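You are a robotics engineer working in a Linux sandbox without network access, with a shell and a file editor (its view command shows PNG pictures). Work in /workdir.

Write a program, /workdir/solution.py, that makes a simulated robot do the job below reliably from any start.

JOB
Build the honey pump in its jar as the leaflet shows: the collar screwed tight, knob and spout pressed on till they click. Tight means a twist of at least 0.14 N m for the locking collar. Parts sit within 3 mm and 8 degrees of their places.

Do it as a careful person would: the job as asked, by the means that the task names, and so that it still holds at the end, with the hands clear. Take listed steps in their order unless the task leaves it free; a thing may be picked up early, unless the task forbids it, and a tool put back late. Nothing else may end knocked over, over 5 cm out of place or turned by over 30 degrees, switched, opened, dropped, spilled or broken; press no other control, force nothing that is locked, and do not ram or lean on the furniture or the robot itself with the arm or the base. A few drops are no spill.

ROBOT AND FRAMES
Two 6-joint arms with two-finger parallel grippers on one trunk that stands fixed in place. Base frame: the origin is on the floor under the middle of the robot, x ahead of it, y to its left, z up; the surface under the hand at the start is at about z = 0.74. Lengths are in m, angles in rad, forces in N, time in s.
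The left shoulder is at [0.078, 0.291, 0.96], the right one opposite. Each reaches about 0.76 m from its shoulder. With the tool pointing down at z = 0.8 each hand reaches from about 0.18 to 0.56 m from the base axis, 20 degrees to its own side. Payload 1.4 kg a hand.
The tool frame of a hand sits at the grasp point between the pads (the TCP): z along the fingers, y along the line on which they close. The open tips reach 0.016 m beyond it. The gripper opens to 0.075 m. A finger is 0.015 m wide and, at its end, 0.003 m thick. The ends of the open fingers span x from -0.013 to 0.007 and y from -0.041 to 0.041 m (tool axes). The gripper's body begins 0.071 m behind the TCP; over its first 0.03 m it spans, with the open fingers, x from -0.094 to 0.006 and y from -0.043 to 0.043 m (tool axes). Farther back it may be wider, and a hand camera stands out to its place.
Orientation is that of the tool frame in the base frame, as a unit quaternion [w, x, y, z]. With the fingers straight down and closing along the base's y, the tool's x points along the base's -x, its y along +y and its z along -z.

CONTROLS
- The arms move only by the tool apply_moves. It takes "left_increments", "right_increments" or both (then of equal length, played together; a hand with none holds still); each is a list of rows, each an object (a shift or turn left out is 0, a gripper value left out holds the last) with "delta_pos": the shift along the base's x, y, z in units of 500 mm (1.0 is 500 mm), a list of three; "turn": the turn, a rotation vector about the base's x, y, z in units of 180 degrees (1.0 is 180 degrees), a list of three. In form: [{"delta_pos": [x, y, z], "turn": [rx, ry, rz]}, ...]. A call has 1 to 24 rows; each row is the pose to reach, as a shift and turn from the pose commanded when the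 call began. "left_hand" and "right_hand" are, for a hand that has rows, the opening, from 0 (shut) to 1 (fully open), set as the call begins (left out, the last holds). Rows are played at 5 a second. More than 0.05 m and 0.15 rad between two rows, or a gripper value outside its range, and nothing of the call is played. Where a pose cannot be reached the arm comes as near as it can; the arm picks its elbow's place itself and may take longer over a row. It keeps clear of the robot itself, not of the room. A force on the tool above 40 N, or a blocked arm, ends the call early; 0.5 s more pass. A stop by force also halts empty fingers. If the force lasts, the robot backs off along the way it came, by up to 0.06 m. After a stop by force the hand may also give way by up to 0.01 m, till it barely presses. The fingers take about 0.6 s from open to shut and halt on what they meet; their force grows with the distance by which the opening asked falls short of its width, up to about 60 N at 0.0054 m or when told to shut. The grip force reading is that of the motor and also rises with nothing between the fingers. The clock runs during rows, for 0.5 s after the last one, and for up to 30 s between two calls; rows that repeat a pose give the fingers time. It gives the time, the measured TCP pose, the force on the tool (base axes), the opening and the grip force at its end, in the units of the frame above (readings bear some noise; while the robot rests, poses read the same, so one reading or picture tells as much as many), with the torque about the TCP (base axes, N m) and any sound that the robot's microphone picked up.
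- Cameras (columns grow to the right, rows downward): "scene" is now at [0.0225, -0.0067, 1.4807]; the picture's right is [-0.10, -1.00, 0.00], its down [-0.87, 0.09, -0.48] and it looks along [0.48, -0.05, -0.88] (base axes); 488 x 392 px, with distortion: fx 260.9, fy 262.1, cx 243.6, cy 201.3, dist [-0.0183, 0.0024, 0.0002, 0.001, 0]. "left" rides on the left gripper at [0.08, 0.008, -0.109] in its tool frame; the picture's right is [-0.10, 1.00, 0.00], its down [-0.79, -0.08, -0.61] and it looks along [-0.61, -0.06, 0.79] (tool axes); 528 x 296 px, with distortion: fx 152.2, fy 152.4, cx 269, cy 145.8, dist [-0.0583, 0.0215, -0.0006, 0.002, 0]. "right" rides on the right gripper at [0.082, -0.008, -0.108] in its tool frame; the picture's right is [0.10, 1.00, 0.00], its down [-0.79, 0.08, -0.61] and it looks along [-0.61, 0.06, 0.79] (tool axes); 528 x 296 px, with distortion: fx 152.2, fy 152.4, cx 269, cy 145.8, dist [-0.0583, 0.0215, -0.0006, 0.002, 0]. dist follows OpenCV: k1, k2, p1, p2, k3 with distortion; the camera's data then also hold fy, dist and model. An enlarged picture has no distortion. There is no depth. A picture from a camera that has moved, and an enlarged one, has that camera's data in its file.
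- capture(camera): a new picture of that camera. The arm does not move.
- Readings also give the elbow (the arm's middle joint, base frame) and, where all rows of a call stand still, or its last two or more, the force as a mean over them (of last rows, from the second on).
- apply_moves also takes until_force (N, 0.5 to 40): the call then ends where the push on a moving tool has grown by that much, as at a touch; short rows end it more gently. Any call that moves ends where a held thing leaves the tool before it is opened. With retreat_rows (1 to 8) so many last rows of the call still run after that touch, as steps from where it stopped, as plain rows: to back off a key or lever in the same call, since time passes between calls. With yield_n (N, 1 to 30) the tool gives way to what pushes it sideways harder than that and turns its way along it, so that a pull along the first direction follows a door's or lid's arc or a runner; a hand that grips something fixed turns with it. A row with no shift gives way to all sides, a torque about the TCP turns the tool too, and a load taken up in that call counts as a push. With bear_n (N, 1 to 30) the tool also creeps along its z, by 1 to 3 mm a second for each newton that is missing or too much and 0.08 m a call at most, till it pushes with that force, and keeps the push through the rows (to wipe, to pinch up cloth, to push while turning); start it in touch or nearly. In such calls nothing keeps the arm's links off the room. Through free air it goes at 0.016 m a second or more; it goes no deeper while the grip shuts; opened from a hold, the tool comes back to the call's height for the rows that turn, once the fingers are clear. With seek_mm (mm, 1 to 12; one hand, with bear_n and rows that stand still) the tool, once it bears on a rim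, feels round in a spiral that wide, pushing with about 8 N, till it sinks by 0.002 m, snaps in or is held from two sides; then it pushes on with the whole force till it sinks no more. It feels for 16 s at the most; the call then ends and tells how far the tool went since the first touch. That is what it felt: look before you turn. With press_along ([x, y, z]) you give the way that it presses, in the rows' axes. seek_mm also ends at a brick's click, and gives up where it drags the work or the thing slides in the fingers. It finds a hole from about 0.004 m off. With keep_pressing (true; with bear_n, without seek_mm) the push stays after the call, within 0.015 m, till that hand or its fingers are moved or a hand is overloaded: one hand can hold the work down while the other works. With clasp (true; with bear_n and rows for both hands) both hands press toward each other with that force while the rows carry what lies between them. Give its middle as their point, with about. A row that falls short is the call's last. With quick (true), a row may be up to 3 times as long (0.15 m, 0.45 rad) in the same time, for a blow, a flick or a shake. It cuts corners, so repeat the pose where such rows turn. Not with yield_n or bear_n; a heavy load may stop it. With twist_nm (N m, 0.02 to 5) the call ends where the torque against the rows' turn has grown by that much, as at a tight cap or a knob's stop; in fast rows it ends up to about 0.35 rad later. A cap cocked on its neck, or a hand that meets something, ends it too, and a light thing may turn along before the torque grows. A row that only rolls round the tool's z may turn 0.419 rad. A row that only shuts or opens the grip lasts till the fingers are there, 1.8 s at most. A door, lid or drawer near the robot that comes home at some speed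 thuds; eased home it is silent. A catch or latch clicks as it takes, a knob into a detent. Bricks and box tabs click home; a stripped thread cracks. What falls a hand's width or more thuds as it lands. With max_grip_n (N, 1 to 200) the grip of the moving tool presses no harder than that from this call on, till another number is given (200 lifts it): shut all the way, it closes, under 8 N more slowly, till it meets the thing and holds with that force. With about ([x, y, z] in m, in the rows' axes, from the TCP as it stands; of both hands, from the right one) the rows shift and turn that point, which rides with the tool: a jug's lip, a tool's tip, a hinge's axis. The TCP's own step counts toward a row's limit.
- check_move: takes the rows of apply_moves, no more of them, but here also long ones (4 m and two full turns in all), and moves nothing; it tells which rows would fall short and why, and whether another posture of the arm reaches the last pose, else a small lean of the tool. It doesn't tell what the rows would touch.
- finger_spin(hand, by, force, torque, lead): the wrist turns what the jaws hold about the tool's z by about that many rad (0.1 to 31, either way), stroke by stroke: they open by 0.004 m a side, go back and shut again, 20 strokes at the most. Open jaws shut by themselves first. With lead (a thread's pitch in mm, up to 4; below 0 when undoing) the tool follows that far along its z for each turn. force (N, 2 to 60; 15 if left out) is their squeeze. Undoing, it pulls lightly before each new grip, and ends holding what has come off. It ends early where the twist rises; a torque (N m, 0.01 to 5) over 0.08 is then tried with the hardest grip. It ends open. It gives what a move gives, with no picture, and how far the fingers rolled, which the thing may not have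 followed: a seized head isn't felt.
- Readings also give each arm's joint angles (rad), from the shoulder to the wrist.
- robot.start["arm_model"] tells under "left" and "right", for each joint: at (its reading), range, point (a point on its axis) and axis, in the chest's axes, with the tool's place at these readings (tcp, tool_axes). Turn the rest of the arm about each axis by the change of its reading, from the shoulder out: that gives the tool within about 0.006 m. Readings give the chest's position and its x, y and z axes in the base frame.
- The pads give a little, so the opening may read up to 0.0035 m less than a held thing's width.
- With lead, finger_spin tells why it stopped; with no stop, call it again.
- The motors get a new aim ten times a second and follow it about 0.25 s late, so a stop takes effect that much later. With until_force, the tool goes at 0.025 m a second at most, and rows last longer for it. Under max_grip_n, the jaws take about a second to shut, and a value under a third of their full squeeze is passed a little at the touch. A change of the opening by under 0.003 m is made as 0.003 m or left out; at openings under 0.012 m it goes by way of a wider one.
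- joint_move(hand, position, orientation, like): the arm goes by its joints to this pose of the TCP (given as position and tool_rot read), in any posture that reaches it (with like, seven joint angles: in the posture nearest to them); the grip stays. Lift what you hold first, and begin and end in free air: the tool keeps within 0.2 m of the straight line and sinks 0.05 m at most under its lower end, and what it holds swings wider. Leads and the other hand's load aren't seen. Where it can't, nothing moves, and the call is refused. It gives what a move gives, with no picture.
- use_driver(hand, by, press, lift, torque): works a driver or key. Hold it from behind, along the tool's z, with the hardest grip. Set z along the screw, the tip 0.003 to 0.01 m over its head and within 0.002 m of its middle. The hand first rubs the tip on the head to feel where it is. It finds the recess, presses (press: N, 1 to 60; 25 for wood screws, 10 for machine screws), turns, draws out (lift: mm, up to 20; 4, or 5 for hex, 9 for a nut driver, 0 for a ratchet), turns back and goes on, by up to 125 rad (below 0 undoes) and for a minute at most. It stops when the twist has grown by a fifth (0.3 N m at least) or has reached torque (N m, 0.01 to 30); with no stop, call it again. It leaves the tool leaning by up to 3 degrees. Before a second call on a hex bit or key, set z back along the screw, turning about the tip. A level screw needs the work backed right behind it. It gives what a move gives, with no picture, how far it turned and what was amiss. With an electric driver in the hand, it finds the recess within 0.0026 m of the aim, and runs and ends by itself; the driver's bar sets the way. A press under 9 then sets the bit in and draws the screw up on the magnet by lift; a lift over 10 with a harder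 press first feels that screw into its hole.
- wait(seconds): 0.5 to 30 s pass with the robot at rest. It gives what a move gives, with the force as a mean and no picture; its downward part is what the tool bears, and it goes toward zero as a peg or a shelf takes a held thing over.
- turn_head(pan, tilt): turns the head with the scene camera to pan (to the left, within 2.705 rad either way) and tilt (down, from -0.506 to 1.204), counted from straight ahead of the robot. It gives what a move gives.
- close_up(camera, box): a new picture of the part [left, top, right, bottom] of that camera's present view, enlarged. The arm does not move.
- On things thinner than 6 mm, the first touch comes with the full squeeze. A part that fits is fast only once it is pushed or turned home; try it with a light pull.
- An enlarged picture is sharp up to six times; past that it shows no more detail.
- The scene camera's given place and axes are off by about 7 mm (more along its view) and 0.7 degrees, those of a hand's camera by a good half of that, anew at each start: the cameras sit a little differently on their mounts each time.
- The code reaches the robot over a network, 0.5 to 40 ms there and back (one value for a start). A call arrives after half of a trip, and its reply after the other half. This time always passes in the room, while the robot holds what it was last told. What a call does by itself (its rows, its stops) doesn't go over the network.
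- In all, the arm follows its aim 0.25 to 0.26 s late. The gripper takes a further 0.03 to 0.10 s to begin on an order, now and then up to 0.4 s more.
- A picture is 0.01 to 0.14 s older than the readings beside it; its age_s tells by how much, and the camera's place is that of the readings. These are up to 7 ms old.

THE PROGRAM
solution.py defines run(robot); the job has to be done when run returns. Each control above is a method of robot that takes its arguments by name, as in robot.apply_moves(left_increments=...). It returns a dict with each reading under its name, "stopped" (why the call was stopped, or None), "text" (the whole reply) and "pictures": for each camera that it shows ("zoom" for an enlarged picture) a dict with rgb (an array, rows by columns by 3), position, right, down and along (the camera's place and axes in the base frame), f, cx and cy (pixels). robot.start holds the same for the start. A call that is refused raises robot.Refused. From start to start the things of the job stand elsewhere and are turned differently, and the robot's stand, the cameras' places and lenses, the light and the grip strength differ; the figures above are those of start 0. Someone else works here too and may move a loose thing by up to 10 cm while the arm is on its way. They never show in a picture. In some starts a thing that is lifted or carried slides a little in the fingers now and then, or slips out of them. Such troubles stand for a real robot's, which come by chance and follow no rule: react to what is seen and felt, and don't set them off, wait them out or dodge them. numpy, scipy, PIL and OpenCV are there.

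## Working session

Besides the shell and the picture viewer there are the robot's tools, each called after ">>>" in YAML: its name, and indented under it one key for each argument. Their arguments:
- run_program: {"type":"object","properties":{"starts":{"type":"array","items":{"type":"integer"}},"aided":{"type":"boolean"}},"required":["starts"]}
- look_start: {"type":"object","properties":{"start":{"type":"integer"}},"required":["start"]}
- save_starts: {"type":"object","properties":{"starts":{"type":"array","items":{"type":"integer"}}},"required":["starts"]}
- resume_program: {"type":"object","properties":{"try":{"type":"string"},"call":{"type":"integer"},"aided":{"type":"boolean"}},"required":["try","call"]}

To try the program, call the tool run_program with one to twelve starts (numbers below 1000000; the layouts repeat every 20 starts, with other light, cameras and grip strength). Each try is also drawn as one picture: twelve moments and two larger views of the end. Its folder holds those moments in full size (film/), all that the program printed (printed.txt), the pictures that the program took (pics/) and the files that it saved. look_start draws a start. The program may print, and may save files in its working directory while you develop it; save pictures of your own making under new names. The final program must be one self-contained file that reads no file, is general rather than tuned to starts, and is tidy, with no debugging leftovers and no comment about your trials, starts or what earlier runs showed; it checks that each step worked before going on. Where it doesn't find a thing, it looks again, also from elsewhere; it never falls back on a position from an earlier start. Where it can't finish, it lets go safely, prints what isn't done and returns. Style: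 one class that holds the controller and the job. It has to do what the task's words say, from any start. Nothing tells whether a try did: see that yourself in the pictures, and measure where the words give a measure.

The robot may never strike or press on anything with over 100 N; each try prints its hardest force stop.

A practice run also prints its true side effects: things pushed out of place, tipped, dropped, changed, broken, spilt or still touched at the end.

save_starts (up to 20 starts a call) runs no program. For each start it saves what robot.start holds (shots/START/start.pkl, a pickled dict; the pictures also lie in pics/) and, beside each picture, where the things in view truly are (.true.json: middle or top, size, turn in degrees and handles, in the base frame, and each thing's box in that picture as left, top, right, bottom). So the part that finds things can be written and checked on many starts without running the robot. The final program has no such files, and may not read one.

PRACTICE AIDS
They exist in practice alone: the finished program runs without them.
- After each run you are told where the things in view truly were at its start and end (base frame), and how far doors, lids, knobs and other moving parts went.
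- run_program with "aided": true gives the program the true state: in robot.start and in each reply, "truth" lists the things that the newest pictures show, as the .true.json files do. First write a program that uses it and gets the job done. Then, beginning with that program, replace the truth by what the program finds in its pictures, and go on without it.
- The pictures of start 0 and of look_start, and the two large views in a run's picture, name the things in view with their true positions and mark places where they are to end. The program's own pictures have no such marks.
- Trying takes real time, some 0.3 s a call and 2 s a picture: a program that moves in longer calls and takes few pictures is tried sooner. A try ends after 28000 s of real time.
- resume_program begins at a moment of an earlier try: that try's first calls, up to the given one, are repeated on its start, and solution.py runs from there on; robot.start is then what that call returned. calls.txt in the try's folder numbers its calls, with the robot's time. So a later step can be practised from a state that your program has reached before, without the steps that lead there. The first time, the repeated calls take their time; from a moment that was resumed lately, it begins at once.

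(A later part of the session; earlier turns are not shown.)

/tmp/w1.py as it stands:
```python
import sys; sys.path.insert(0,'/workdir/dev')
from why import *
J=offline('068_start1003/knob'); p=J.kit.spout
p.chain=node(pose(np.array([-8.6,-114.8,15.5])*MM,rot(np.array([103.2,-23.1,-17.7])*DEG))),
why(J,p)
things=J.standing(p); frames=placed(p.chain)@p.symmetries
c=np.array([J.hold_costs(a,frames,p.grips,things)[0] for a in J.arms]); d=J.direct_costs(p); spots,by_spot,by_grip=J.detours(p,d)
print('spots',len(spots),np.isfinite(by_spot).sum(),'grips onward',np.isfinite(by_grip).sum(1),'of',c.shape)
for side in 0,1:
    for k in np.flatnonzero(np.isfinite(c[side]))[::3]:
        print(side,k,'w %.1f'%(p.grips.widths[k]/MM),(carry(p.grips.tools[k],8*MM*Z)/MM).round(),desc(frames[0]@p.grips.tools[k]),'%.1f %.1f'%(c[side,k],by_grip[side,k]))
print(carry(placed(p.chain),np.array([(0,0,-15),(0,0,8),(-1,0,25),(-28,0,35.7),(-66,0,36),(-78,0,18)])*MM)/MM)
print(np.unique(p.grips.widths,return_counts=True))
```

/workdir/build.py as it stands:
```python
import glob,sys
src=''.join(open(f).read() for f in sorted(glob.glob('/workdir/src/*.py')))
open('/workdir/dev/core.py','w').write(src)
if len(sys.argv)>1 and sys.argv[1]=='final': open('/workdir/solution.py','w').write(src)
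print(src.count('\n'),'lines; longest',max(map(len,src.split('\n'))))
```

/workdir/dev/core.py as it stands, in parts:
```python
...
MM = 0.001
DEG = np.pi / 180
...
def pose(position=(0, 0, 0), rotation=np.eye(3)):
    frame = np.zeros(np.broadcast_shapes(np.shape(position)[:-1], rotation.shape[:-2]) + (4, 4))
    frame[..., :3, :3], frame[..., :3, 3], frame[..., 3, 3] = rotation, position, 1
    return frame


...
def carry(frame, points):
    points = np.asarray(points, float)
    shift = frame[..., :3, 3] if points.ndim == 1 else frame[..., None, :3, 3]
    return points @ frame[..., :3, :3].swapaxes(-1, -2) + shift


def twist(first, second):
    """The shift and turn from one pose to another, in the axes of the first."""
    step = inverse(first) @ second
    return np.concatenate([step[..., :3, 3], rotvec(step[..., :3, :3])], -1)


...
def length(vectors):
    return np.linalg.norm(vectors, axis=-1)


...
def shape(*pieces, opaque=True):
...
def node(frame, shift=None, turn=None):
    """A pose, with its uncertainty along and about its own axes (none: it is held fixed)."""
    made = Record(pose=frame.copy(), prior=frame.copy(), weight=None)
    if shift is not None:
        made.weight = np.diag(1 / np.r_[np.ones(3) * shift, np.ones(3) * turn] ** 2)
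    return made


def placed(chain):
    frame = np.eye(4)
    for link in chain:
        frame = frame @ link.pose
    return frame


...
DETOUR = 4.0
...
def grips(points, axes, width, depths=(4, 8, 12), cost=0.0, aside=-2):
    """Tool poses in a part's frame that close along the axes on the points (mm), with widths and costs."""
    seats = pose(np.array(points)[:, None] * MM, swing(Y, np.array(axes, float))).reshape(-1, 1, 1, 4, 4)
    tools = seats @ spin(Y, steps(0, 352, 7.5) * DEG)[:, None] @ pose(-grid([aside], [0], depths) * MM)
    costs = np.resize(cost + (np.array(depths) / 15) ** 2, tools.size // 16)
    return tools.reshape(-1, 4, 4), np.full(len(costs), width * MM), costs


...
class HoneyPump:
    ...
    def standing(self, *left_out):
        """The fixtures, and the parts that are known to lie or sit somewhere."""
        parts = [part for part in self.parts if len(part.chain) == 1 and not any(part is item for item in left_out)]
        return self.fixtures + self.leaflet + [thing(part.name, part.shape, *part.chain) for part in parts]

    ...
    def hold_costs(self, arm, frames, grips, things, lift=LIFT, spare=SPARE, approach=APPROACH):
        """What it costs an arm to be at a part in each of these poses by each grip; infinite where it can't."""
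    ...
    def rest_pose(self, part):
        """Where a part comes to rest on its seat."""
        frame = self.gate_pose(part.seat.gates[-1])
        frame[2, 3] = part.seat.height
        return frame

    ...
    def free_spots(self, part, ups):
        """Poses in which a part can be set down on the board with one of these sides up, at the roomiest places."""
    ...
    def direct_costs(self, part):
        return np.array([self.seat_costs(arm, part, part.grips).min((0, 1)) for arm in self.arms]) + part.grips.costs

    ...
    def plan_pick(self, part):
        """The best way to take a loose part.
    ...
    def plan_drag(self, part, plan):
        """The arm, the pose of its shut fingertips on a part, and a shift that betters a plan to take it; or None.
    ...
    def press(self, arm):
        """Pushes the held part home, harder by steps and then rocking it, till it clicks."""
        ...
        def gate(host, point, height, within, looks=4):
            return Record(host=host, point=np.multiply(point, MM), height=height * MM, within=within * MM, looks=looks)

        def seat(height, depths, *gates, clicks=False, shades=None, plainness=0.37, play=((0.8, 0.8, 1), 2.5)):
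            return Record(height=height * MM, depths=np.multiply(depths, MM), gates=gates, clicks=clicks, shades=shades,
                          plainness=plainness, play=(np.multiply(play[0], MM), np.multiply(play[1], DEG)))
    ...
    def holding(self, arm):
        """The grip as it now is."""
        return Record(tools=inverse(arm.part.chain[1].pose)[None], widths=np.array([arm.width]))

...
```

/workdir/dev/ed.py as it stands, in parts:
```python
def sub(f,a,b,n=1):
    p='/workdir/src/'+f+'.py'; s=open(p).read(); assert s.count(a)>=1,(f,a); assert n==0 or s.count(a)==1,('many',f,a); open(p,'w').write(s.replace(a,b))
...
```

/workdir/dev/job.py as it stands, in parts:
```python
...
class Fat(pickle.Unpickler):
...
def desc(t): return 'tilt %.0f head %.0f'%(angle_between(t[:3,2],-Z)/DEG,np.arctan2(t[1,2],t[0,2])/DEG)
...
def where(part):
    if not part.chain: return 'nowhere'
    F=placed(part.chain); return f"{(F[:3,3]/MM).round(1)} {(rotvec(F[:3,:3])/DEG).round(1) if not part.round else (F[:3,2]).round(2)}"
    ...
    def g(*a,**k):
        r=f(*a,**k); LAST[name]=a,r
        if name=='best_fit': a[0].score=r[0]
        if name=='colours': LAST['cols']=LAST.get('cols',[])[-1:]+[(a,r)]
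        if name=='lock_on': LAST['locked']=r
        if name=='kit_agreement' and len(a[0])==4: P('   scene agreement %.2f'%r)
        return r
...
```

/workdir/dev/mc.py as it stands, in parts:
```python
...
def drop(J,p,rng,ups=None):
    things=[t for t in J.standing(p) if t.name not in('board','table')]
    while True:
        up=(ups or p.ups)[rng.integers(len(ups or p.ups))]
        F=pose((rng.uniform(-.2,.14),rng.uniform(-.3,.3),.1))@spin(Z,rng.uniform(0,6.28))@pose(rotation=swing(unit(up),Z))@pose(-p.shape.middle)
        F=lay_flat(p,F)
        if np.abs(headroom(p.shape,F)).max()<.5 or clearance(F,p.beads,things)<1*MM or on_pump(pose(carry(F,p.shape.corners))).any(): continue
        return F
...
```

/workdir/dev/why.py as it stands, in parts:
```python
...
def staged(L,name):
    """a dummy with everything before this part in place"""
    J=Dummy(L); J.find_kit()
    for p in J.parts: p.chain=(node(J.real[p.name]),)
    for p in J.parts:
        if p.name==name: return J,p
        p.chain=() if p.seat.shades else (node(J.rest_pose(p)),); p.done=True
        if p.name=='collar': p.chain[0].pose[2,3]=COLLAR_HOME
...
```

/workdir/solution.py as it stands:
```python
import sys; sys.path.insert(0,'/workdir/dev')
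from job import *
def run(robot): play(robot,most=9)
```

```bash
cd /workdir; grep -E "host|watch|TROUBLE|DONE|LOWER|snap|grasp" runs/068_start154/log.txt | sed -n '1,200p' | awk -F'[][]' '$2>340 && $2<1140' | cut -c1-230
```

```text
[343] measure plunger slip [ 0.2 -0.1 -0.2 -0.  -0.3  0.1] at [  0.1  20.4 121.3] [-0.4 -0. ] agree [0.81 0.71 0.86] host [0.3 0.1 4.3] [-0.1 -0.   0.2]
[353] watch plunger 0.60 [ 1.  20.3 83.5] [ 0. -0.  1.] [0.65 0.63 0.53]
[353] DONE install_plunger t=402
[373]   grasp 9.5 -> [12.  11.2] 53N
[400]   grasp 9.5 -> [11.6 11.2] 55N
[426]   grasp 48.8 -> [49.8 49.2] 51N
[444] measure lid slip [-0.2 -0.3  1.3  0.3  0.2  0.1] at [ -0.    7.5 187.3] [0.2 0.5] agree [0.7  0.82 0.82] host [ 0.8 -0.   4.3] [-0.1 -0.  -0.2]
[452] measure lid slip [-0.3 -0.  -0.3 -0.1 -0.3  0.1] at [  1.9   5.8 163.9] [-0.9  0.3] agree [0.74 0.85 0.82] host [ 0.6 -0.4  4.3] [-0.1 -0.   0.1]
[462] measure lid slip [ 0.   0.2  0.1  0.   0.  -0.1] at [ -0.4  -0.1 119.1] [-0.1  0.1] agree [0.74 0.72 0.82] host [ 0.3 -0.3  4.3] [-0.1 -0.   1.4]
[472] watch lid 0.78 [ 0.4 -0.4 90.9] [-0.1 -0.6  1.3] [0.81 0.73 0.86]
[472] DONE install_lid t=541
[492]   grasp 42.3 -> [42.  41.6] 52N
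[509] measure collar slip [ 0.6  0.4 -0.3  1.   0.3 -2.1] at [ -1.2  18.5 163. ] [0.4 2.5] agree [0.72 0.64 0.  ] host [ 1.6 20.  83. ] [-0.02 -0.02  1.  ]
[521] measure collar slip [-0.1 -0.3  0.2 -0.3 -0.2  0.4] at [  0.3  17.4 148.7] [ 0.2 -0.5] agree [0.81 0.64 0.  ] host [ 1.1 20.3 83. ] [-0.01 -0.01  1.  ]
[534] measure collar slip [-0.2 -0.2 -0.1 -0.6 -0.2  1.1] at [  0.8  20.  148.7] [ 0.7 -1.2] agree [0.85 0.62 0.  ] host [ 1.1 20.3 83. ] [-0.01 -0.01  1.  ]
[540] measure collar slip [ 1.3 -0.  -0.1  0.6  0.4 -1.2] at [  2.   15.5 135.8] [-0.2  1.3] agree [0.76 0.58 0.  ] host [ 0.3 -0.4  4.2] [-0.1 -0.  -0.1]
[551] measure collar slip [-2.   1.8  0.8 -0.2 -0.7  0.2] at [ -0.6  22.9 120.5] [-0.3 -0.3] agree [0.86 0.6  0.  ] host [ 1.2 -0.2  4.4] [-0.1 -0.1  1.2]
[559] measure collar slip [ 0.2 -0.6 -0.3 -0.1 -0.1  0.1] at [  0.9  20.  123.5] [-0.3 -0.3] agree [0.85 0.61 0.  ] host [ 1.1 -0.1  4.3] [-0.1 -0.1  1.3]
[569] watch collar 0.70 [  0.4  20.6 100.8] [-0. -0.  1.] [0.71 0.75 0.5 ]
[569] DONE install_collar t=641
[666] watch collar 0.75 [-0.3 19.7 95.4] [-0.01  0.    1.  ] [0.75 0.  ]
[666] DONE tighten_collar t=851
[685]   grasp 23.6 -> [23.2 22.6] 26N
[702] measure ring slip [ 0.6 -0.  -0.9 -0.5 -0.2  0.3] at [  1.   18.7 201.2] [-1.6 -0.4] agree [0.59 0.7  0.77] host [ 1.1 19.3 83.4] [-0. -0.  1.]
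[709] measure ring slip [ 1.1 -0.1 -0.2 -0.2 -1.   0.1] at [  0.3  18.9 172.3] [-1.  -0.2] agree [0.51 0.63 0.74] host [ 1.  19.3 83.3] [ 0.01 -0.01  1.  ]
[717] measure ring slip [-0.8  0.3 -0.2  0.3  1.1 -0.2] at [  1.4  19.1 171.2] [ 1.4 -0.1] agree [0.58 0.67 0.8 ] host [ 0.6 19.  84.4] [-0.01 -0.    1.  ]
[726] measure ring slip [-0.3 -0.   0.4  0.2  0.3 -0.1] at [  0.1  18.1 175.9] [0.4 0.2] agree [0.61 0.7  0.77] host [ 0.7 19.  83.7] [-0. -0.  1.]
[736] watch ring 0.76 [ -0.2  18.9 121. ] [-0.04 -0.01  1.  ] [0.72 0.75 0.81]
[736] DONE install_ring t=916
[759]   grasp 38.0 -> [37.6 36.8] 53N
[767] TROUBLE install_knob RuntimeError('the knob slipped out of the fingers') send < drive < follow < travel < set_down < bring < install
[809]   grasp 38.0 -> [37.4 36.8] 53N
[838]   grasp 38.0 -> [37.6 37. ] 51N
[840] TROUBLE install_knob RuntimeError('the knob slipped out of the fingers') send < drive < glide < lift < bring < install
[877] TROUBLE install_knob RuntimeError('the knob was not where it had been') pick < bring < install
[920]   grasp 38.0 -> [37.2 36.8] 51N
[945]   grasp 38.0 -> [37.4 36.8] 52N
[963] measure knob slip [ 2.7  0.2 -4.2 -0.1 -0.6  0.4] at [ -4.3  19.6 190.7] [-0.3 -1.1] agree [0.58 0.34 0.  ] host [ 0.8 19.2 84.2] [0. 0. 1.]
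[978] measure knob slip [-0.5 -0.2  0.7  0.3  0.1 -1.3] at [  0.3  20.5 173.4] [-0.1  1.3] agree [0.56 0.56 0.  ] host [ 0.9 18.1 83.4] [ 0. -0.  1.]
[989] measure knob slip [-0.1  0.1 -0.4 -0.1  0.7  0.5] at [  0.1  17.9 174.1] [ 0.6 -0.5] agree [0.61 0.55 0.  ] host [ 1.  17.7 83.2] [0.   0.02 1.  ]
[1002] measure knob slip [-0.1 -0.1  0.6  0.  -0.3 -0.2] at [  1.9  20.2 176.1] [-0.4  0.4] agree [0.61 0.54 0.  ] host [ 0.9 17.3 83.2] [0.01 0.01 1.  ]
[1019] measure knob slip [ 0.5 -0.1 -0.8  0.1  0.1 -0.4] at [  7.3  17.2 162.3] [-4.6  2.8] agree [0.59 0.66 0.  ] host [ 1.  17.3 83. ] [0.08 0.02 1.  ]
[1019]   LOWER knob True 9.0 [-0.2 -1.5 -5.4]
[1028] !! ['heard: snap'] 
[1037] watch knob 0.67 [  1.4  19.7 158.6] [-0.01  0.01  1.  ] [0.65 0.71 0.  ]
[1037] TROUBLE install_knob RuntimeError('the knob is not home') leave < install
[1048] watch knob 0.42 [  5.7  18.5 154.1] [-0.05  0.01  1.  ] [0.63 0.22]
[1053] watch knob 0.66 [  0.6  19.5 157.9] [ 0.03 -0.01  1.  ] [0.75 0.57]
[1059] watch knob 0.78 [ -0.5  20.2 158.4] [ 0.05 -0.02  1.  ] [0.77 0.8 ]
[1063]   grasp 38.0 -> [37.2 36.6] 51N
[1080] measure knob slip [ 0.2  0.4 -0.2  0.3  0.3 -0.3] at [ -1.2  20.  177.8] [ 2.8 -0.5] agree [0.57 0.65 0.86] host [ 1.2 18.2 83.2] [0.11 0.03 0.99]
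[1094] measure knob slip [-0.2  0.1 -1.3  0.1  2.4 -0.1] at [  7.4  20.2 172.2] [2.7 0.1] agree [0.69 0.64 0.74] host [ 1.5 19.5 83.9] [0.07 0.01 1.  ]
[1127] watch knob 0.44 [  3.8  20.5 156.5] [-0.02 -0.03  1.  ] [0.68 0.2  0.45]
[1127] TROUBLE install_knob RuntimeError('the knob is not home') leave < install
[1138] watch knob 0.47 [  5.3  21.1 151.3] [0.01 0.   1.  ] [0.11 0.82]
```

```bash
cd /workdir; export OMP_NUM_THREADS=1 OPENBLAS_NUM_THREADS=1; python3 - <<'E'
import re,glob,numpy as np
D={}
for f in sorted(glob.glob('runs/06[0-8]_*/log.txt')):
    for l in open(f):
        m=re.match(r'\[(\d+)\] measure (\w+) .*host \[([^\]]*)\] \[([^\]]*)\]',l)
        if m:
            p=np.array(m[3].split(),float); t=np.array(m[4].split(),float)
            host='plunger' if p[2]>50 else 'body'
            D.setdefault((host,m[2]),[]).append(np.r_[p,t])
for k,v in D.items():
    v=np.array(v)
    if k[0]=='plunger':
        top=v[:,:2]+85*v[:,3:5]
        print(k,len(v),'base mean',v[:,:2].mean(0).round(1),'sd',v[:,:2].std(0).round(2),'tilt deg 50/90/99',np.percentile(np.hypot(v[:,3],v[:,4])*57.3,[50,90,99]).round(1),'top off 50/90/99',np.percentile(np.hypot(top[:,0],top[:,1]-20),[50,90,99]).round(1))
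    else: print(k,len(v),'mean',v[:,:2].mean(0).round(2),'off 50/90/99',np.percentile(np.hypot(v[:,0],v[:,1]),[50,90,99]).round(1),'yaw',np.percentile(np.abs(v[:,5]),[50,90,99]).round(1))
E
time python3 /tmp/w1.py 2>&1 | tail -50 | cut -c1-200
```

```text
('body', 'first') 28 mean [-0.15  0.14] off 50/90/99 [0.7 1.2 1.5] yaw [0.4 0.7 1.2]
('body', 'second') 28 mean [-0.26 -0.13] off 50/90/99 [0.5 1.2 1.5] yaw [0.4 0.8 1.3]
('body', 'spring') 92 mean [-0.02  0.  ] off 50/90/99 [0.6 1.1 1.7] yaw [0.3 0.8 0.9]
('body', 'plunger') 103 mean [-0.07  0.03] off 50/90/99 [0.7 1.2 3.5] yaw [0.3 0.7 1.7]
('body', 'lid') 134 mean [ 0.1  -0.21] off 50/90/99 [0.7 1.2 1.9] yaw [0.5 1.2 2.1]
('plunger', 'collar') 74 base mean [ 0.5 19.8] sd [0.81 0.69] tilt deg 50/90/99 [0.6 1.7 3.1] top off 50/90/99 [1.1 3.  5.7]
('body', 'collar') 93 mean [ 0.5  -0.19] off 50/90/99 [1.1 1.8 2.2] yaw [0.4 1.4 1.9]
('plunger', 'ring') 66 base mean [ 0.2 19.9] sd [0.72 0.63] tilt deg 50/90/99 [0.6 0.8 0.9] top off 50/90/99 [0.9 1.7 2.6]
('plunger', 'knob') 87 base mean [ 0.3 19.8] sd [0.58 0.82] tilt deg 50/90/99 [0.6 1.2 5. ] top off 50/90/99 [0.8 1.7 8.2]
('body', 'spout') 68 mean [-0.43 -0.22] off 50/90/99 [0.7 1.5 1.8] yaw [1.4 1.9 2.8]
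   left reach 1669 436 426 363 best room -4.6 tilt 47 head -11 F0.0:board=-4.6 free 0 final 0 direct 4
   right reach 1669 393 366 320 best room 8.3 tilt 23 head 65  free 20 final 46 direct 39
spots 288 144 grips onward [238 234] of (2, 2690)
1 705 w 25.0 [ 0.  1. 11.] tilt 54 head 79 6.0 inf
1 711 w 25.0 [ 1.  2. 11.] tilt 34 head 92 2.7 inf
1 771 w 25.0 [ 0. -3.  8.] tilt 53 head 65 5.6 inf
1 774 w 25.0 [ 0.  2. 11.] tilt 45 head 65 1.0 inf
1 777 w 25.0 [ 0. -2.  9.] tilt 30 head 65 1.5 inf
1 840 w 25.0 [-0.  2. 11.] tilt 47 head 47 6.0 inf
1 1435 w 25.0 [2. 3. 6.] tilt 33 head 130 8.5 inf
1 1496 w 25.0 [-1. -2.  7.] tilt 14 head 156 12.0 inf
1 1499 w 25.0 [1. 3. 6.] tilt 17 head 129 2.9 inf
1 1502 w 25.0 [-0. -2.  6.] tilt 27 head 99 8.7 inf
1 1505 w 25.0 [1. 3. 7.] tilt 34 head 92 1.9 inf
1 1569 w 25.0 [0. 3. 6.] tilt 23 head 65 5.5 inf
1 1572 w 25.0 [0. 4. 7.] tilt 38 head 65 9.6 inf
1 1907 w 10.6 [-29.   4.  36.] tilt 17 head 92 7.5 inf
1 2412 w 10.6 [-52.   4.  36.] tilt 15 head 65 7.2 inf
1 2418 w 10.6 [-50.   4.  36.] tilt 27 head 123 8.1 inf
[[  -2.4245 -101.7019   19.412 ]
 [ -11.8936 -121.7856   13.4136]
 [ -19.797  -136.2037    8.9801]
 [ -48.6243 -134.0337    6.1936]
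 [ -83.1198 -118.0917    6.1211]
 [ -86.5635  -97.257    10.8174]]
(array([0.0106, 0.025 ]), array([1081, 1609]))
real	0m7.408s
user	0m6.951s
sys	0m0.448s
```

```bash
cd /workdir; ls -d runs/0[5-6]*_start* | wc -l; grep -h "slipped out" runs/0[5-6]*_start*/log.txt runs/063*/printed.txt 2>/dev/null | sed -E 's/.*the (.*) slipped.*/\1/' | sort | uniq -c; for f in runs/0[5-6]*_start*/log.txt; do if grep -q "slipped out" $f; then echo "$f: $(grep 'slipped out' $f | sed -E 's/.*the (.*) slipped.*\) (.*)/\1/' | tr '\n' ',') -> $(grep -E 'DONE|FAILED' $f | tail -1 | cut -c1-60)"; fi; done; cat dev/mc.py; grep -n "spout" src/c_parts.py -A6 | head -40
```

```text
91
      5 body
      3 collar
      3 knob
      2 lid
      5 plunger
      2 ring
      9 spout
      2 spring
      1 {part.name}
runs/050_start1/log.txt: plunger, -> [208] DONE install_spring t=0
runs/051_start1/log.txt: ring,spout,    raise RuntimeError(f"the {part.name} slipped out of the fingers"),RuntimeError: the spout slipped out of the fingers, -> [932] DONE install_knob t=1391
runs/051_start14/log.txt: knob,spout, -> [784] DONE install_spout t=1208
runs/054_start62/log.txt: plunger, -> [1028] DONE install_spout t=1462
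runs/054_start65/log.txt: body, -> [350] DONE install_body t=608
runs/054_start66/log.txt: spout,spout,spout, -> [798] DONE install_knob t=1161
runs/054_start73/log.txt: lid, -> [307] DONE install_plunger t=424
runs/058_start22/log.txt: body,body, -> [420] DONE bring_collar t=606
runs/058_start97/log.txt: body, -> [402] DONE bring_collar t=588
runs/059_start104/log.txt: collar, -> [1102] DONE install_spout t=1520
runs/059_start111/log.txt: lid, -> [878] DONE install_spout t=1082
runs/060_start101/log.txt: collar, -> [1004] DONE install_spout t=1347
runs/060_start122/log.txt: spring,spout, -> [1255] DONE install_spout t=1744
runs/067_start1000/log.txt: plunger, -> [1050] FAILED install_plunger t=1709
runs/067_start1003/log.txt: spout, -> [1023] DONE install_spout t=1421
runs/067_start3034/log.txt: spring, -> [978] DONE install_spout t=1318
runs/068_start1000/log.txt: plunger,plunger, -> [985] DONE install_spout t=1308
runs/068_start1003/log.txt: spout, -> [972] FAILED install_spout t=1341
runs/068_start152/log.txt: collar, -> [978] DONE install_spout t=1272
runs/068_start154/log.txt: knob,knob, -> [1338] FAILED install_knob t=1800
runs/068_start3005/log.txt: ring, -> [1080] DONE install_spout t=1393
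"""random drops: is there a plan?"""
import sys; sys.path.insert(0,'/workdir/dev')
from why import *
def drop(J,p,rng,ups=None):
    things=[t for t in J.standing(p) if t.name not in('board','table')]
    while True:
        up=(ups or p.ups)[rng.integers(len(ups or p.ups))]
        F=pose((rng.uniform(-.2,.14),rng.uniform(-.3,.3),.1))@spin(Z,rng.uniform(0,6.28))@pose(rotation=swing(unit(up),Z))@pose(-p.shape.middle)
        F=lay_flat(p,F)
        if np.abs(headroom(p.shape,F)).max()<.5 or clearance(F,p.beads,things)<1*MM or on_pump(pose(carry(F,p.shape.corners))).any(): continue
        return F
if __name__=='__main__':
  rng=np.random.default_rng(int(sys.argv[3]) if len(sys.argv)>3 else 0)
  for k in range(int(sys.argv[2])):
    L=int(rng.integers(20)); J,p=staged(L,sys.argv[1].replace('_',' ')); J.robot.n=L
    p.chain=(node(drop(J,p,rng,[p.ups[-1]])),); r=J.plan_pick(p)
    if r.risk>6 or r.cost>25: J.plan_drag(p)
64:def spout_shape():
65-    bend = [(-11.6 * (1 - np.cos(turn)), 0, 24.1 + 11.6 * np.sin(turn)) for turn in np.linspace(0, np.pi / 2, 4)]
66-    path = np.array([(0, 0, 13.4), *bend, (-65.8, 0, 35.7), (-78.5, 0, 18.3)])
67-    mouth = hoop(5.3, 0) @ swing(Z, path[-1] - path[-2]).T + path[-1]
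68-    return shape(cylinder(8.35, -14.5, 0, rims=()), circle(7.1, -16), cylinder(12.5, 0, 13.4),
69-                 pipe(path, 5.3), edge(mouth, 0, 1.5))
70-
--
82:    "spout": spout_shape(),
83-}
```

```bash
cd /workdir; cp -r src old/src_068; cat dev/why.py; cat dev/ed.py; cat > dev/mc2.py <<'E'
"""random drops: is there a plan?  mc2.py part N seed"""
import sys; sys.path.insert(0,'/workdir/dev')
from mc import *
if __name__=='__main__':
  rng=np.random.default_rng(int(sys.argv[3]) if len(sys.argv)>3 else 0); sys.stdout.reconfigure(line_buffering=True)
  import job; quiet=open('/dev/null','w')
  for k in range(int(sys.argv[2])):
    job.LOG[0]=quiet
    L=int(rng.integers(20)); J,p=staged(L,sys.argv[1].replace('_',' ')); J.robot.n=L; u=k%len(p.ups)
    while True:
        F=drop(J,p,rng,[p.ups[u]]); m=carry(F,p.shape.middle)
        if -.2<m[0]<.08 and abs(m[1])<.22: break
    p.chain=(node(F),); r=J.plan_pick(p); d=J.plan_drag(p,r) if r.risk>7 or r.cost>26 else '-'
    print('L%d up%d'%(L,u),(m/MM).round(),'cost %.1f risk %.1f w %.1f'%(r.cost,r.risk,r.width/MM),'drag',d if d in('-',None) else 'yes')
E
export OMP_NUM_THREADS=1 OPENBLAS_NUM_THREADS=1; cd dev; (time python3 mc2.py spout 12 0 > /tmp/m0.txt 2>&1 &  time python3 mc2.py spout 12 1 > /tmp/m1.txt 2>&1; wait); cat /tmp/m0.txt /tmp/m1.txt
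```

```text
import sys; sys.path.insert(0,'/workdir/dev')
from dummy import *
def staged(L,name):
    """a dummy with everything before this part in place"""
    J=Dummy(L); J.find_kit()
    for p in J.parts: p.chain=(node(J.real[p.name]),)
    for p in J.parts:
        if p.name==name: return J,p
        p.chain=() if p.seat.shades else (node(J.rest_pose(p)),); p.done=True
        if p.name=='collar': p.chain[0].pose[2,3]=COLLAR_HOME
def why(J,part,frames=None):
    frames=(placed(part.chain) if frames is None else frames)@part.symmetries; g=part.grips; things=J.standing(part)
    tools=(frames[:,None]@g.tools).reshape(-1,4,4); op=np.resize(g.widths,len(tools))+SPARE
    for arm in J.arms:
        ok=tools[:,2,2]<.2; out=[ok.sum()]
        for up,back in (0,0),(LIFT,0),(0,APPROACH):
            ok&=leeway(motor_angles(arm,pose(up*Z)@tools@pose(-back*Z)))>.04; out.append(ok.sum())
        T,O=tools[ok],op[ok]; s=''
        if len(T):
            labels=[]; R=[]
            for up,back in (0,0),(LIFT/2,0),(LIFT,0),(0,APPROACH):
                U=pose(up*Z)@T@pose(-back*Z)
                for it in things:
                    R.append(np.min([clearance(U@pose(np.multiply.outer(sd*O/2,Y)),FINGER_BEADS[sd],[it]) for sd in(-1,1)],0)); labels.append(f'F{up/MM:.0f}.{back/MM:.0f}:{it.name}')
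                    R.append((lambda g:np.maximum(g-.006,g/3))(clearance(U,PALM_BEADS,[it],.036))); labels.append(f'P{up/MM:.0f}.{back/MM:.0f}:{it.name}')
            fr=true_links(arm,motor_angles(arm,T))
            for it in things:
                for k,b in LIMB_BEADS.items(): R.append(clearance(fr[:,k],b,[it])-.003); labels.append(f'L{k}:{it.name}')
            R=np.array(R); k=R.min(0).argmax()
            s=f'best room {R.min(0)[k]/MM:.1f} '+desc(T[k])+' '+' '.join(f'{n}={r/MM:.1f}' for n,r in zip(labels,R[:,k]) if r<min(3*MM,R.min(0)[k]+4*MM))+f' free {(R.min(0)>.5*MM).sum()}'
        c=J.hold_costs(arm,frames,g,things)
        print('  ',arm.name,'reach',*out,s,'final',np.isfinite(c).sum(),'direct',np.isfinite(J.seat_costs(arm,part,g).min((0,1))).sum())
if __name__=='__main__':
  for a in sys.argv[1:]:
    L,name=a.split(':'); J,p=staged(int(L),name.replace('_',' ')); print(a,where(p),'jar',(inverse(J.arms[0].foot)[:2,3]+(0.06,.3)).round(3)); why(J,p)
def sub(f,a,b,n=1):
    p='/workdir/src/'+f+'.py'; s=open(p).read(); assert s.count(a)>=1,(f,a); assert n==0 or s.count(a)==1,('many',f,a); open(p,'w').write(s.replace(a,b))
def cut(f,a,b,new):
    p='/workdir/src/'+f+'.py'; s=open(p).read(); i=s.index(a); j=s.index(b,i) if b else len(s); open(p,'w').write(s[:i]+new+s[j:])
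L17 up0 [ -68. -219.   12.] cost 25.7 risk 6.9 w 25.0 drag -
L12 up1 [ -21. -114.   12.] cost inf risk inf w 25.0 drag None
L14 up2 [-91.  57.  10.] cost 17.5 risk 1.3 w 25.0 drag -
L17 up3 [  28. -180.   10.] cost inf risk inf w 25.0 drag None
L0 up0 [-59. 141.  12.] cost 12.6 risk 1.0 w 25.0 drag -
L7 up1 [  -9. -145.   12.] cost inf risk inf w 25.0 drag None
L4 up2 [  -9. -127.   10.] cost 15.3 risk 6.5 w 25.0 drag -
L17 up3 [-116. -215.   10.] cost inf risk inf w 25.0 drag None
L0 up0 [  53. -194.   12.] cost 7.7 risk 0.8 w 25.0 drag -
L14 up1 [-67. 152.  12.] cost inf risk inf w 25.0 drag None
L12 up2 [  -3. -185.   10.] cost 6.8 risk 1.0 w 25.0 drag -
L11 up3 [-41. 194.  10.] cost inf risk inf w 25.0 drag None
L9 up0 [-94. -46.  12.] cost 18.6 risk 1.1 w 25.0 drag -
L10 up1 [-111.  150.   12.] cost inf risk inf w 25.0 drag None
L9 up2 [ -16. -134.   10.] cost 15.1 risk 3.2 w 25.0 drag -
L9 up3 [ 12. 166.  10.] cost inf risk inf w 25.0 drag None
L15 up0 [   2. -144.   12.] cost 13.2 risk 0.7 w 25.0 drag -
L18 up1 [ 45. 201.  12.] cost inf risk inf w 25.0 drag None
L9 up2 [ 17. 183.  10.] cost 16.2 risk 2.7 w 25.0 drag -
L4 up3 [  61. -173.   10.] cost inf risk inf w 25.0 drag None
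L6 up0 [-92. 115.  12.] cost 6.6 risk 1.3 w 25.0 drag -
L1 up1 [-71. 135.  12.] cost inf risk inf w 25.0 drag None
L3 up2 [ -1. 204.  10.] cost 12.7 risk 1.0 w 25.0 drag -
L8 up3 [ -93. -112.   10.] cost inf risk inf w 25.0 drag None
real	1m21.936s
user	1m19.272s
sys	0m2.279s

real	1m22.880s
user	2m38.314s
sys	0m4.626s
```

```bash
cd /workdir; cat > /tmp/e11.py <<'E'
import sys; sys.path.insert(0,'/workdir/dev')
from ed import sub, cut
sub('k_handle','''            frame = placed(host.chain)
            host.chain = node(pose((host.seat.height - frame[2, 3]) * Z) @ frame, *host.seat.play),
''','''            frame, link = placed(host.chain), node(self.rest_pose(host), *host.seat.play)
            link.pose, host.chain = pose((host.seat.height - frame[2, 3]) * Z) @ frame, (link,)
''')
sub('l_job','''        kit.plunger.seat = seat(83, [35, 25], gate(*barrel, 0, 0.4))
''','''        kit.plunger.seat = seat(83, [35, 25], gate(*barrel, 0, 0.4), play=((0.8, 0.8, 1), 1.2))
''')
sub('l_job','''seat(108.4, [17], gate''','''seat(108.4, [17, 13], gate''')
sub('l_job','''        """Whether the cameras show a part on its seat; one that is yet to click may stand a little proud."""
''','''        """Whether the cameras show a part on its seat.

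        One that clicks may stand a little proud before that, and afterwards the click vouches for its place.
        """
''')
sub('l_job','''        proud = 2 * (part.seat.clicks and not self.clicked)
        off = twist(rest, placed(part.chain)) / np.r_[np.array([3, 3, 3 + proud]) * MM, np.array([6, 6, 5]) * DEG]
        return np.abs(off[:5 if part.round else 6]).max() < 1
''','''        limits = (3, 3, 3, 6, 6, 5) if not part.seat.clicks else (7, 7, 5, 10, 10, 6) if self.clicked else (3, 3, 6, 8, 8, 8)
        off = twist(rest, placed(part.chain)) / limits / np.repeat([MM, DEG], 3)
        return np.abs(off[:5 if part.round else 6]).max() < 1
''')
sub('l_job','''        if part.seat.clicks:
            self.press(arm)
''','''        if part.seat.clicks and centred(self.holding(arm).tools[0]):
            self.press(arm)
''')
sub('l_job','''pressed if it clicks, and sees''','''pressed if it clicks and the grip allows, and sees''')
sub('l_job','''        part.done = True
''','''        part.done, self.clicked = True, False
''')
sub('j_plan','''            costs[..., length(carry(grips.tools, 8 * MM * Z)[:, :2]) > 14 * MM] = np.inf
''','''            costs[0][:, ~centred(grips.tools)] = np.inf
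            costs[1:] += np.where(centred(grips.tools), np.inf, 2 * DETOUR)
''')
sub('f_grips','''def fitting(item''','''def centred(tools):
    """Which grips lie near enough to a part's axis to press it home."""
    return length(carry(tools, 8 * MM * Z)[..., :2]) < 14 * MM


def fitting(item''')
E
python3 /tmp/e11.py && python3 build.py; export OMP_NUM_THREADS=1 OPENBLAS_NUM_THREADS=1; cd dev; (time python3 mc2.py spout 12 0 > /tmp/m0.txt 2>&1 &  time python3 mc2.py spout 12 1 > /tmp/m1.txt 2>&1; wait); cat /tmp/m0.txt /tmp/m1.txt
```

```text
2196 lines; longest 125
L17 up0 [ -68. -219.   12.] cost 25.7 risk 6.9 w 25.0 drag -
L12 up1 [ -21. -114.   12.] cost 33.3 risk 0.9 w 25.0 drag None
L14 up2 [-91.  57.  10.] cost 15.3 risk 1.3 w 10.6 drag -
L17 up3 [  28. -180.   10.] cost 16.1 risk 1.5 w 10.6 drag -
L0 up0 [-59. 141.  12.] cost 12.6 risk 1.0 w 25.0 drag -
L7 up1 [  -9. -145.   12.] cost inf risk inf w 25.0 drag None
L4 up2 [  -9. -127.   10.] cost 15.3 risk 6.5 w 25.0 drag -
L17 up3 [-116. -215.   10.] cost 41.4 risk 2.0 w 25.0 drag None
L0 up0 [  53. -194.   12.] cost 7.7 risk 0.8 w 25.0 drag -
L14 up1 [-67. 152.  12.] cost 34.6 risk 1.6 w 25.0 drag None
L12 up2 [  -3. -185.   10.] cost 6.8 risk 1.0 w 25.0 drag -
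L11 up3 [-41. 194.  10.] cost 18.9 risk 1.9 w 10.6 drag -
L9 up0 [-94. -46.  12.] cost 18.6 risk 1.1 w 25.0 drag -
L10 up1 [-111.  150.   12.] cost 31.6 risk 1.1 w 25.0 drag None
L9 up2 [ -16. -134.   10.] cost 14.9 risk 1.0 w 10.6 drag -
L9 up3 [ 12. 166.  10.] cost 31.2 risk 1.3 w 25.0 drag None
L15 up0 [   2. -144.   12.] cost 13.2 risk 0.7 w 25.0 drag -
L18 up1 [ 45. 201.  12.] cost 38.0 risk 0.7 w 25.0 drag None
L9 up2 [ 17. 183.  10.] cost 15.1 risk 1.3 w 10.6 drag -
L4 up3 [  61. -173.   10.] cost 27.1 risk 8.0 w 10.6 drag None
L6 up0 [-92. 115.  12.] cost 6.6 risk 1.3 w 25.0 drag -
L1 up1 [-71. 135.  12.] cost 29.3 risk 7.4 w 10.6 drag None
L3 up2 [ -1. 204.  10.] cost 12.7 risk 1.0 w 25.0 drag -
L8 up3 [ -93. -112.   10.] cost 32.3 risk 1.0 w 25.0 drag None
real	1m6.334s
user	1m2.213s
sys	0m2.817s

real	1m6.344s
user	1m4.228s
sys	0m1.886s
```

```bash
cd /workdir; cat > /tmp/w2.py <<'E'
import sys; sys.path.insert(0,'/workdir/dev')
from mc import *
import job; job.LOG[0]=open('/dev/null','w')
for L in map(int,sys.argv[1:]):
    J,p=staged(L,'spout'); g=p.grips
    spots=J.free_spots(p,p.rests[1:]); things=J.standing(p)
    holds=np.array([J.hold_costs(a,spots[:,None]@p.symmetries,g,things).min(1) for a in J.arms]); d=J.direct_costs(p)
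    tot=holds.min(1)+d; out=[]
    for side in 0,1:
        k=tot[side].argmin(); T=g.tools[k]
        out.append('%s tot %.1f hold %.1f seat %.1f at %s %s n<25: %d'%(J.arms[side].name,tot[side,k],holds[side,:,k].min(),d[side,k],(carry(T,8*MM*Z)/MM).round(),desc(T),(tot[side]<25).sum()))
    print(L,' | '.join(out))
E
export OMP_NUM_THREADS=1 OPENBLAS_NUM_THREADS=1; (python3 /tmp/w2.py 0 1 2 3 4 5 6 > /tmp/m0.txt 2>&1 & python3 /tmp/w2.py 7 8 9 12 14 17 19 > /tmp/m1.txt 2>&1; wait); cat /tmp/m0.txt /tmp/m1.txt; grep -n "OUTLET\|BARREL" src/c_parts.py | head
```

```text
0 left tot inf hold 17.3 seat inf at [ 1. -2. 10.] tilt 180 head -128 n<25: 0 | right tot inf hold inf seat inf at [ 1. -2. 10.] tilt 180 head -128 n<25: 0
1 left tot 23.9 hold 7.6 seat 16.3 at [-48.   4.  36.] tilt 90 head -90 n<25: 5 | right tot inf hold inf seat inf at [ 1. -2. 10.] tilt 180 head -128 n<25: 0
2 left tot 24.7 hold 7.5 seat 17.2 at [-48.   4.  36.] tilt 90 head -90 n<25: 1 | right tot inf hold 9.6 seat inf at [ 1. -2. 10.] tilt 180 head -128 n<25: 0
3 left tot inf hold 17.0 seat inf at [ 1. -2. 10.] tilt 180 head -128 n<25: 0 | right tot inf hold inf seat inf at [ 1. -2. 10.] tilt 180 head -128 n<25: 0
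4 left tot 24.0 hold 7.5 seat 16.5 at [-48.   4.  36.] tilt 90 head -90 n<25: 5 | right tot inf hold inf seat inf at [ 1. -2. 10.] tilt 180 head -128 n<25: 0
5 left tot 27.5 hold 7.7 seat 19.7 at [-49.   4.  36.] tilt 90 head -83 n<25: 0 | right tot inf hold 9.4 seat inf at [ 1. -2. 10.] tilt 180 head -128 n<25: 0
6 left tot 24.6 hold 7.4 seat 17.2 at [-48.   4.  36.] tilt 90 head -90 n<25: 1 | right tot inf hold inf seat inf at [ 1. -2. 10.] tilt 180 head -128 n<25: 0
7 left tot inf hold 17.3 seat inf at [ 1. -2. 10.] tilt 180 head -128 n<25: 0 | right tot inf hold inf seat inf at [ 1. -2. 10.] tilt 180 head -128 n<25: 0
8 left tot 25.3 hold 7.3 seat 18.0 at [-48.   4.  36.] tilt 90 head -90 n<25: 0 | right tot inf hold inf seat inf at [ 1. -2. 10.] tilt 180 head -128 n<25: 0
9 left tot 23.6 hold 8.2 seat 15.4 at [-49.   4.  36.] tilt 90 head -75 n<25: 7 | right tot inf hold inf seat inf at [ 1. -2. 10.] tilt 180 head -128 n<25: 0
12 left tot 26.7 hold 8.9 seat 17.7 at [-47.   4.  36.] tilt 90 head -98 n<25: 0 | right tot inf hold inf seat inf at [ 1. -2. 10.] tilt 180 head -128 n<25: 0
14 left tot 27.5 hold 7.7 seat 19.7 at [-49.   4.  36.] tilt 90 head -83 n<25: 0 | right tot inf hold 9.4 seat inf at [ 1. -2. 10.] tilt 180 head -128 n<25: 0
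17 left tot 23.5 hold 8.3 seat 15.2 at [-49.   4.  36.] tilt 90 head -75 n<25: 7 | right tot inf hold 7.8 seat inf at [ 1. -2. 10.] tilt 180 head -128 n<25: 0
19 left tot inf hold 17.6 seat inf at [ 1. -2. 10.] tilt 180 head -128 n<25: 0 | right tot inf hold inf seat inf at [ 1. -2. 10.] tilt 180 head -128 n<25: 0
5:BARREL, OUTLET = (0, 20), (0, -26)
39:    return shape(box((-19, 19), (-41, 41), (0, 7.6)), cylinder(15.8, 7.6, 82, BARREL, 11.9, ()),
40:                 cylinder(19.2, 82, 85.6, BARREL, 11.9), cylinder(15.8, 85.6, 112, BARREL, 11.9, (1,)),
41:                 circle(15.8, 7.6, BARREL), cylinder(12.25, 7.6, 103.7, OUTLET, 9.1))
45:    holes = (16.9, BARREL), (13.35, OUTLET)
```

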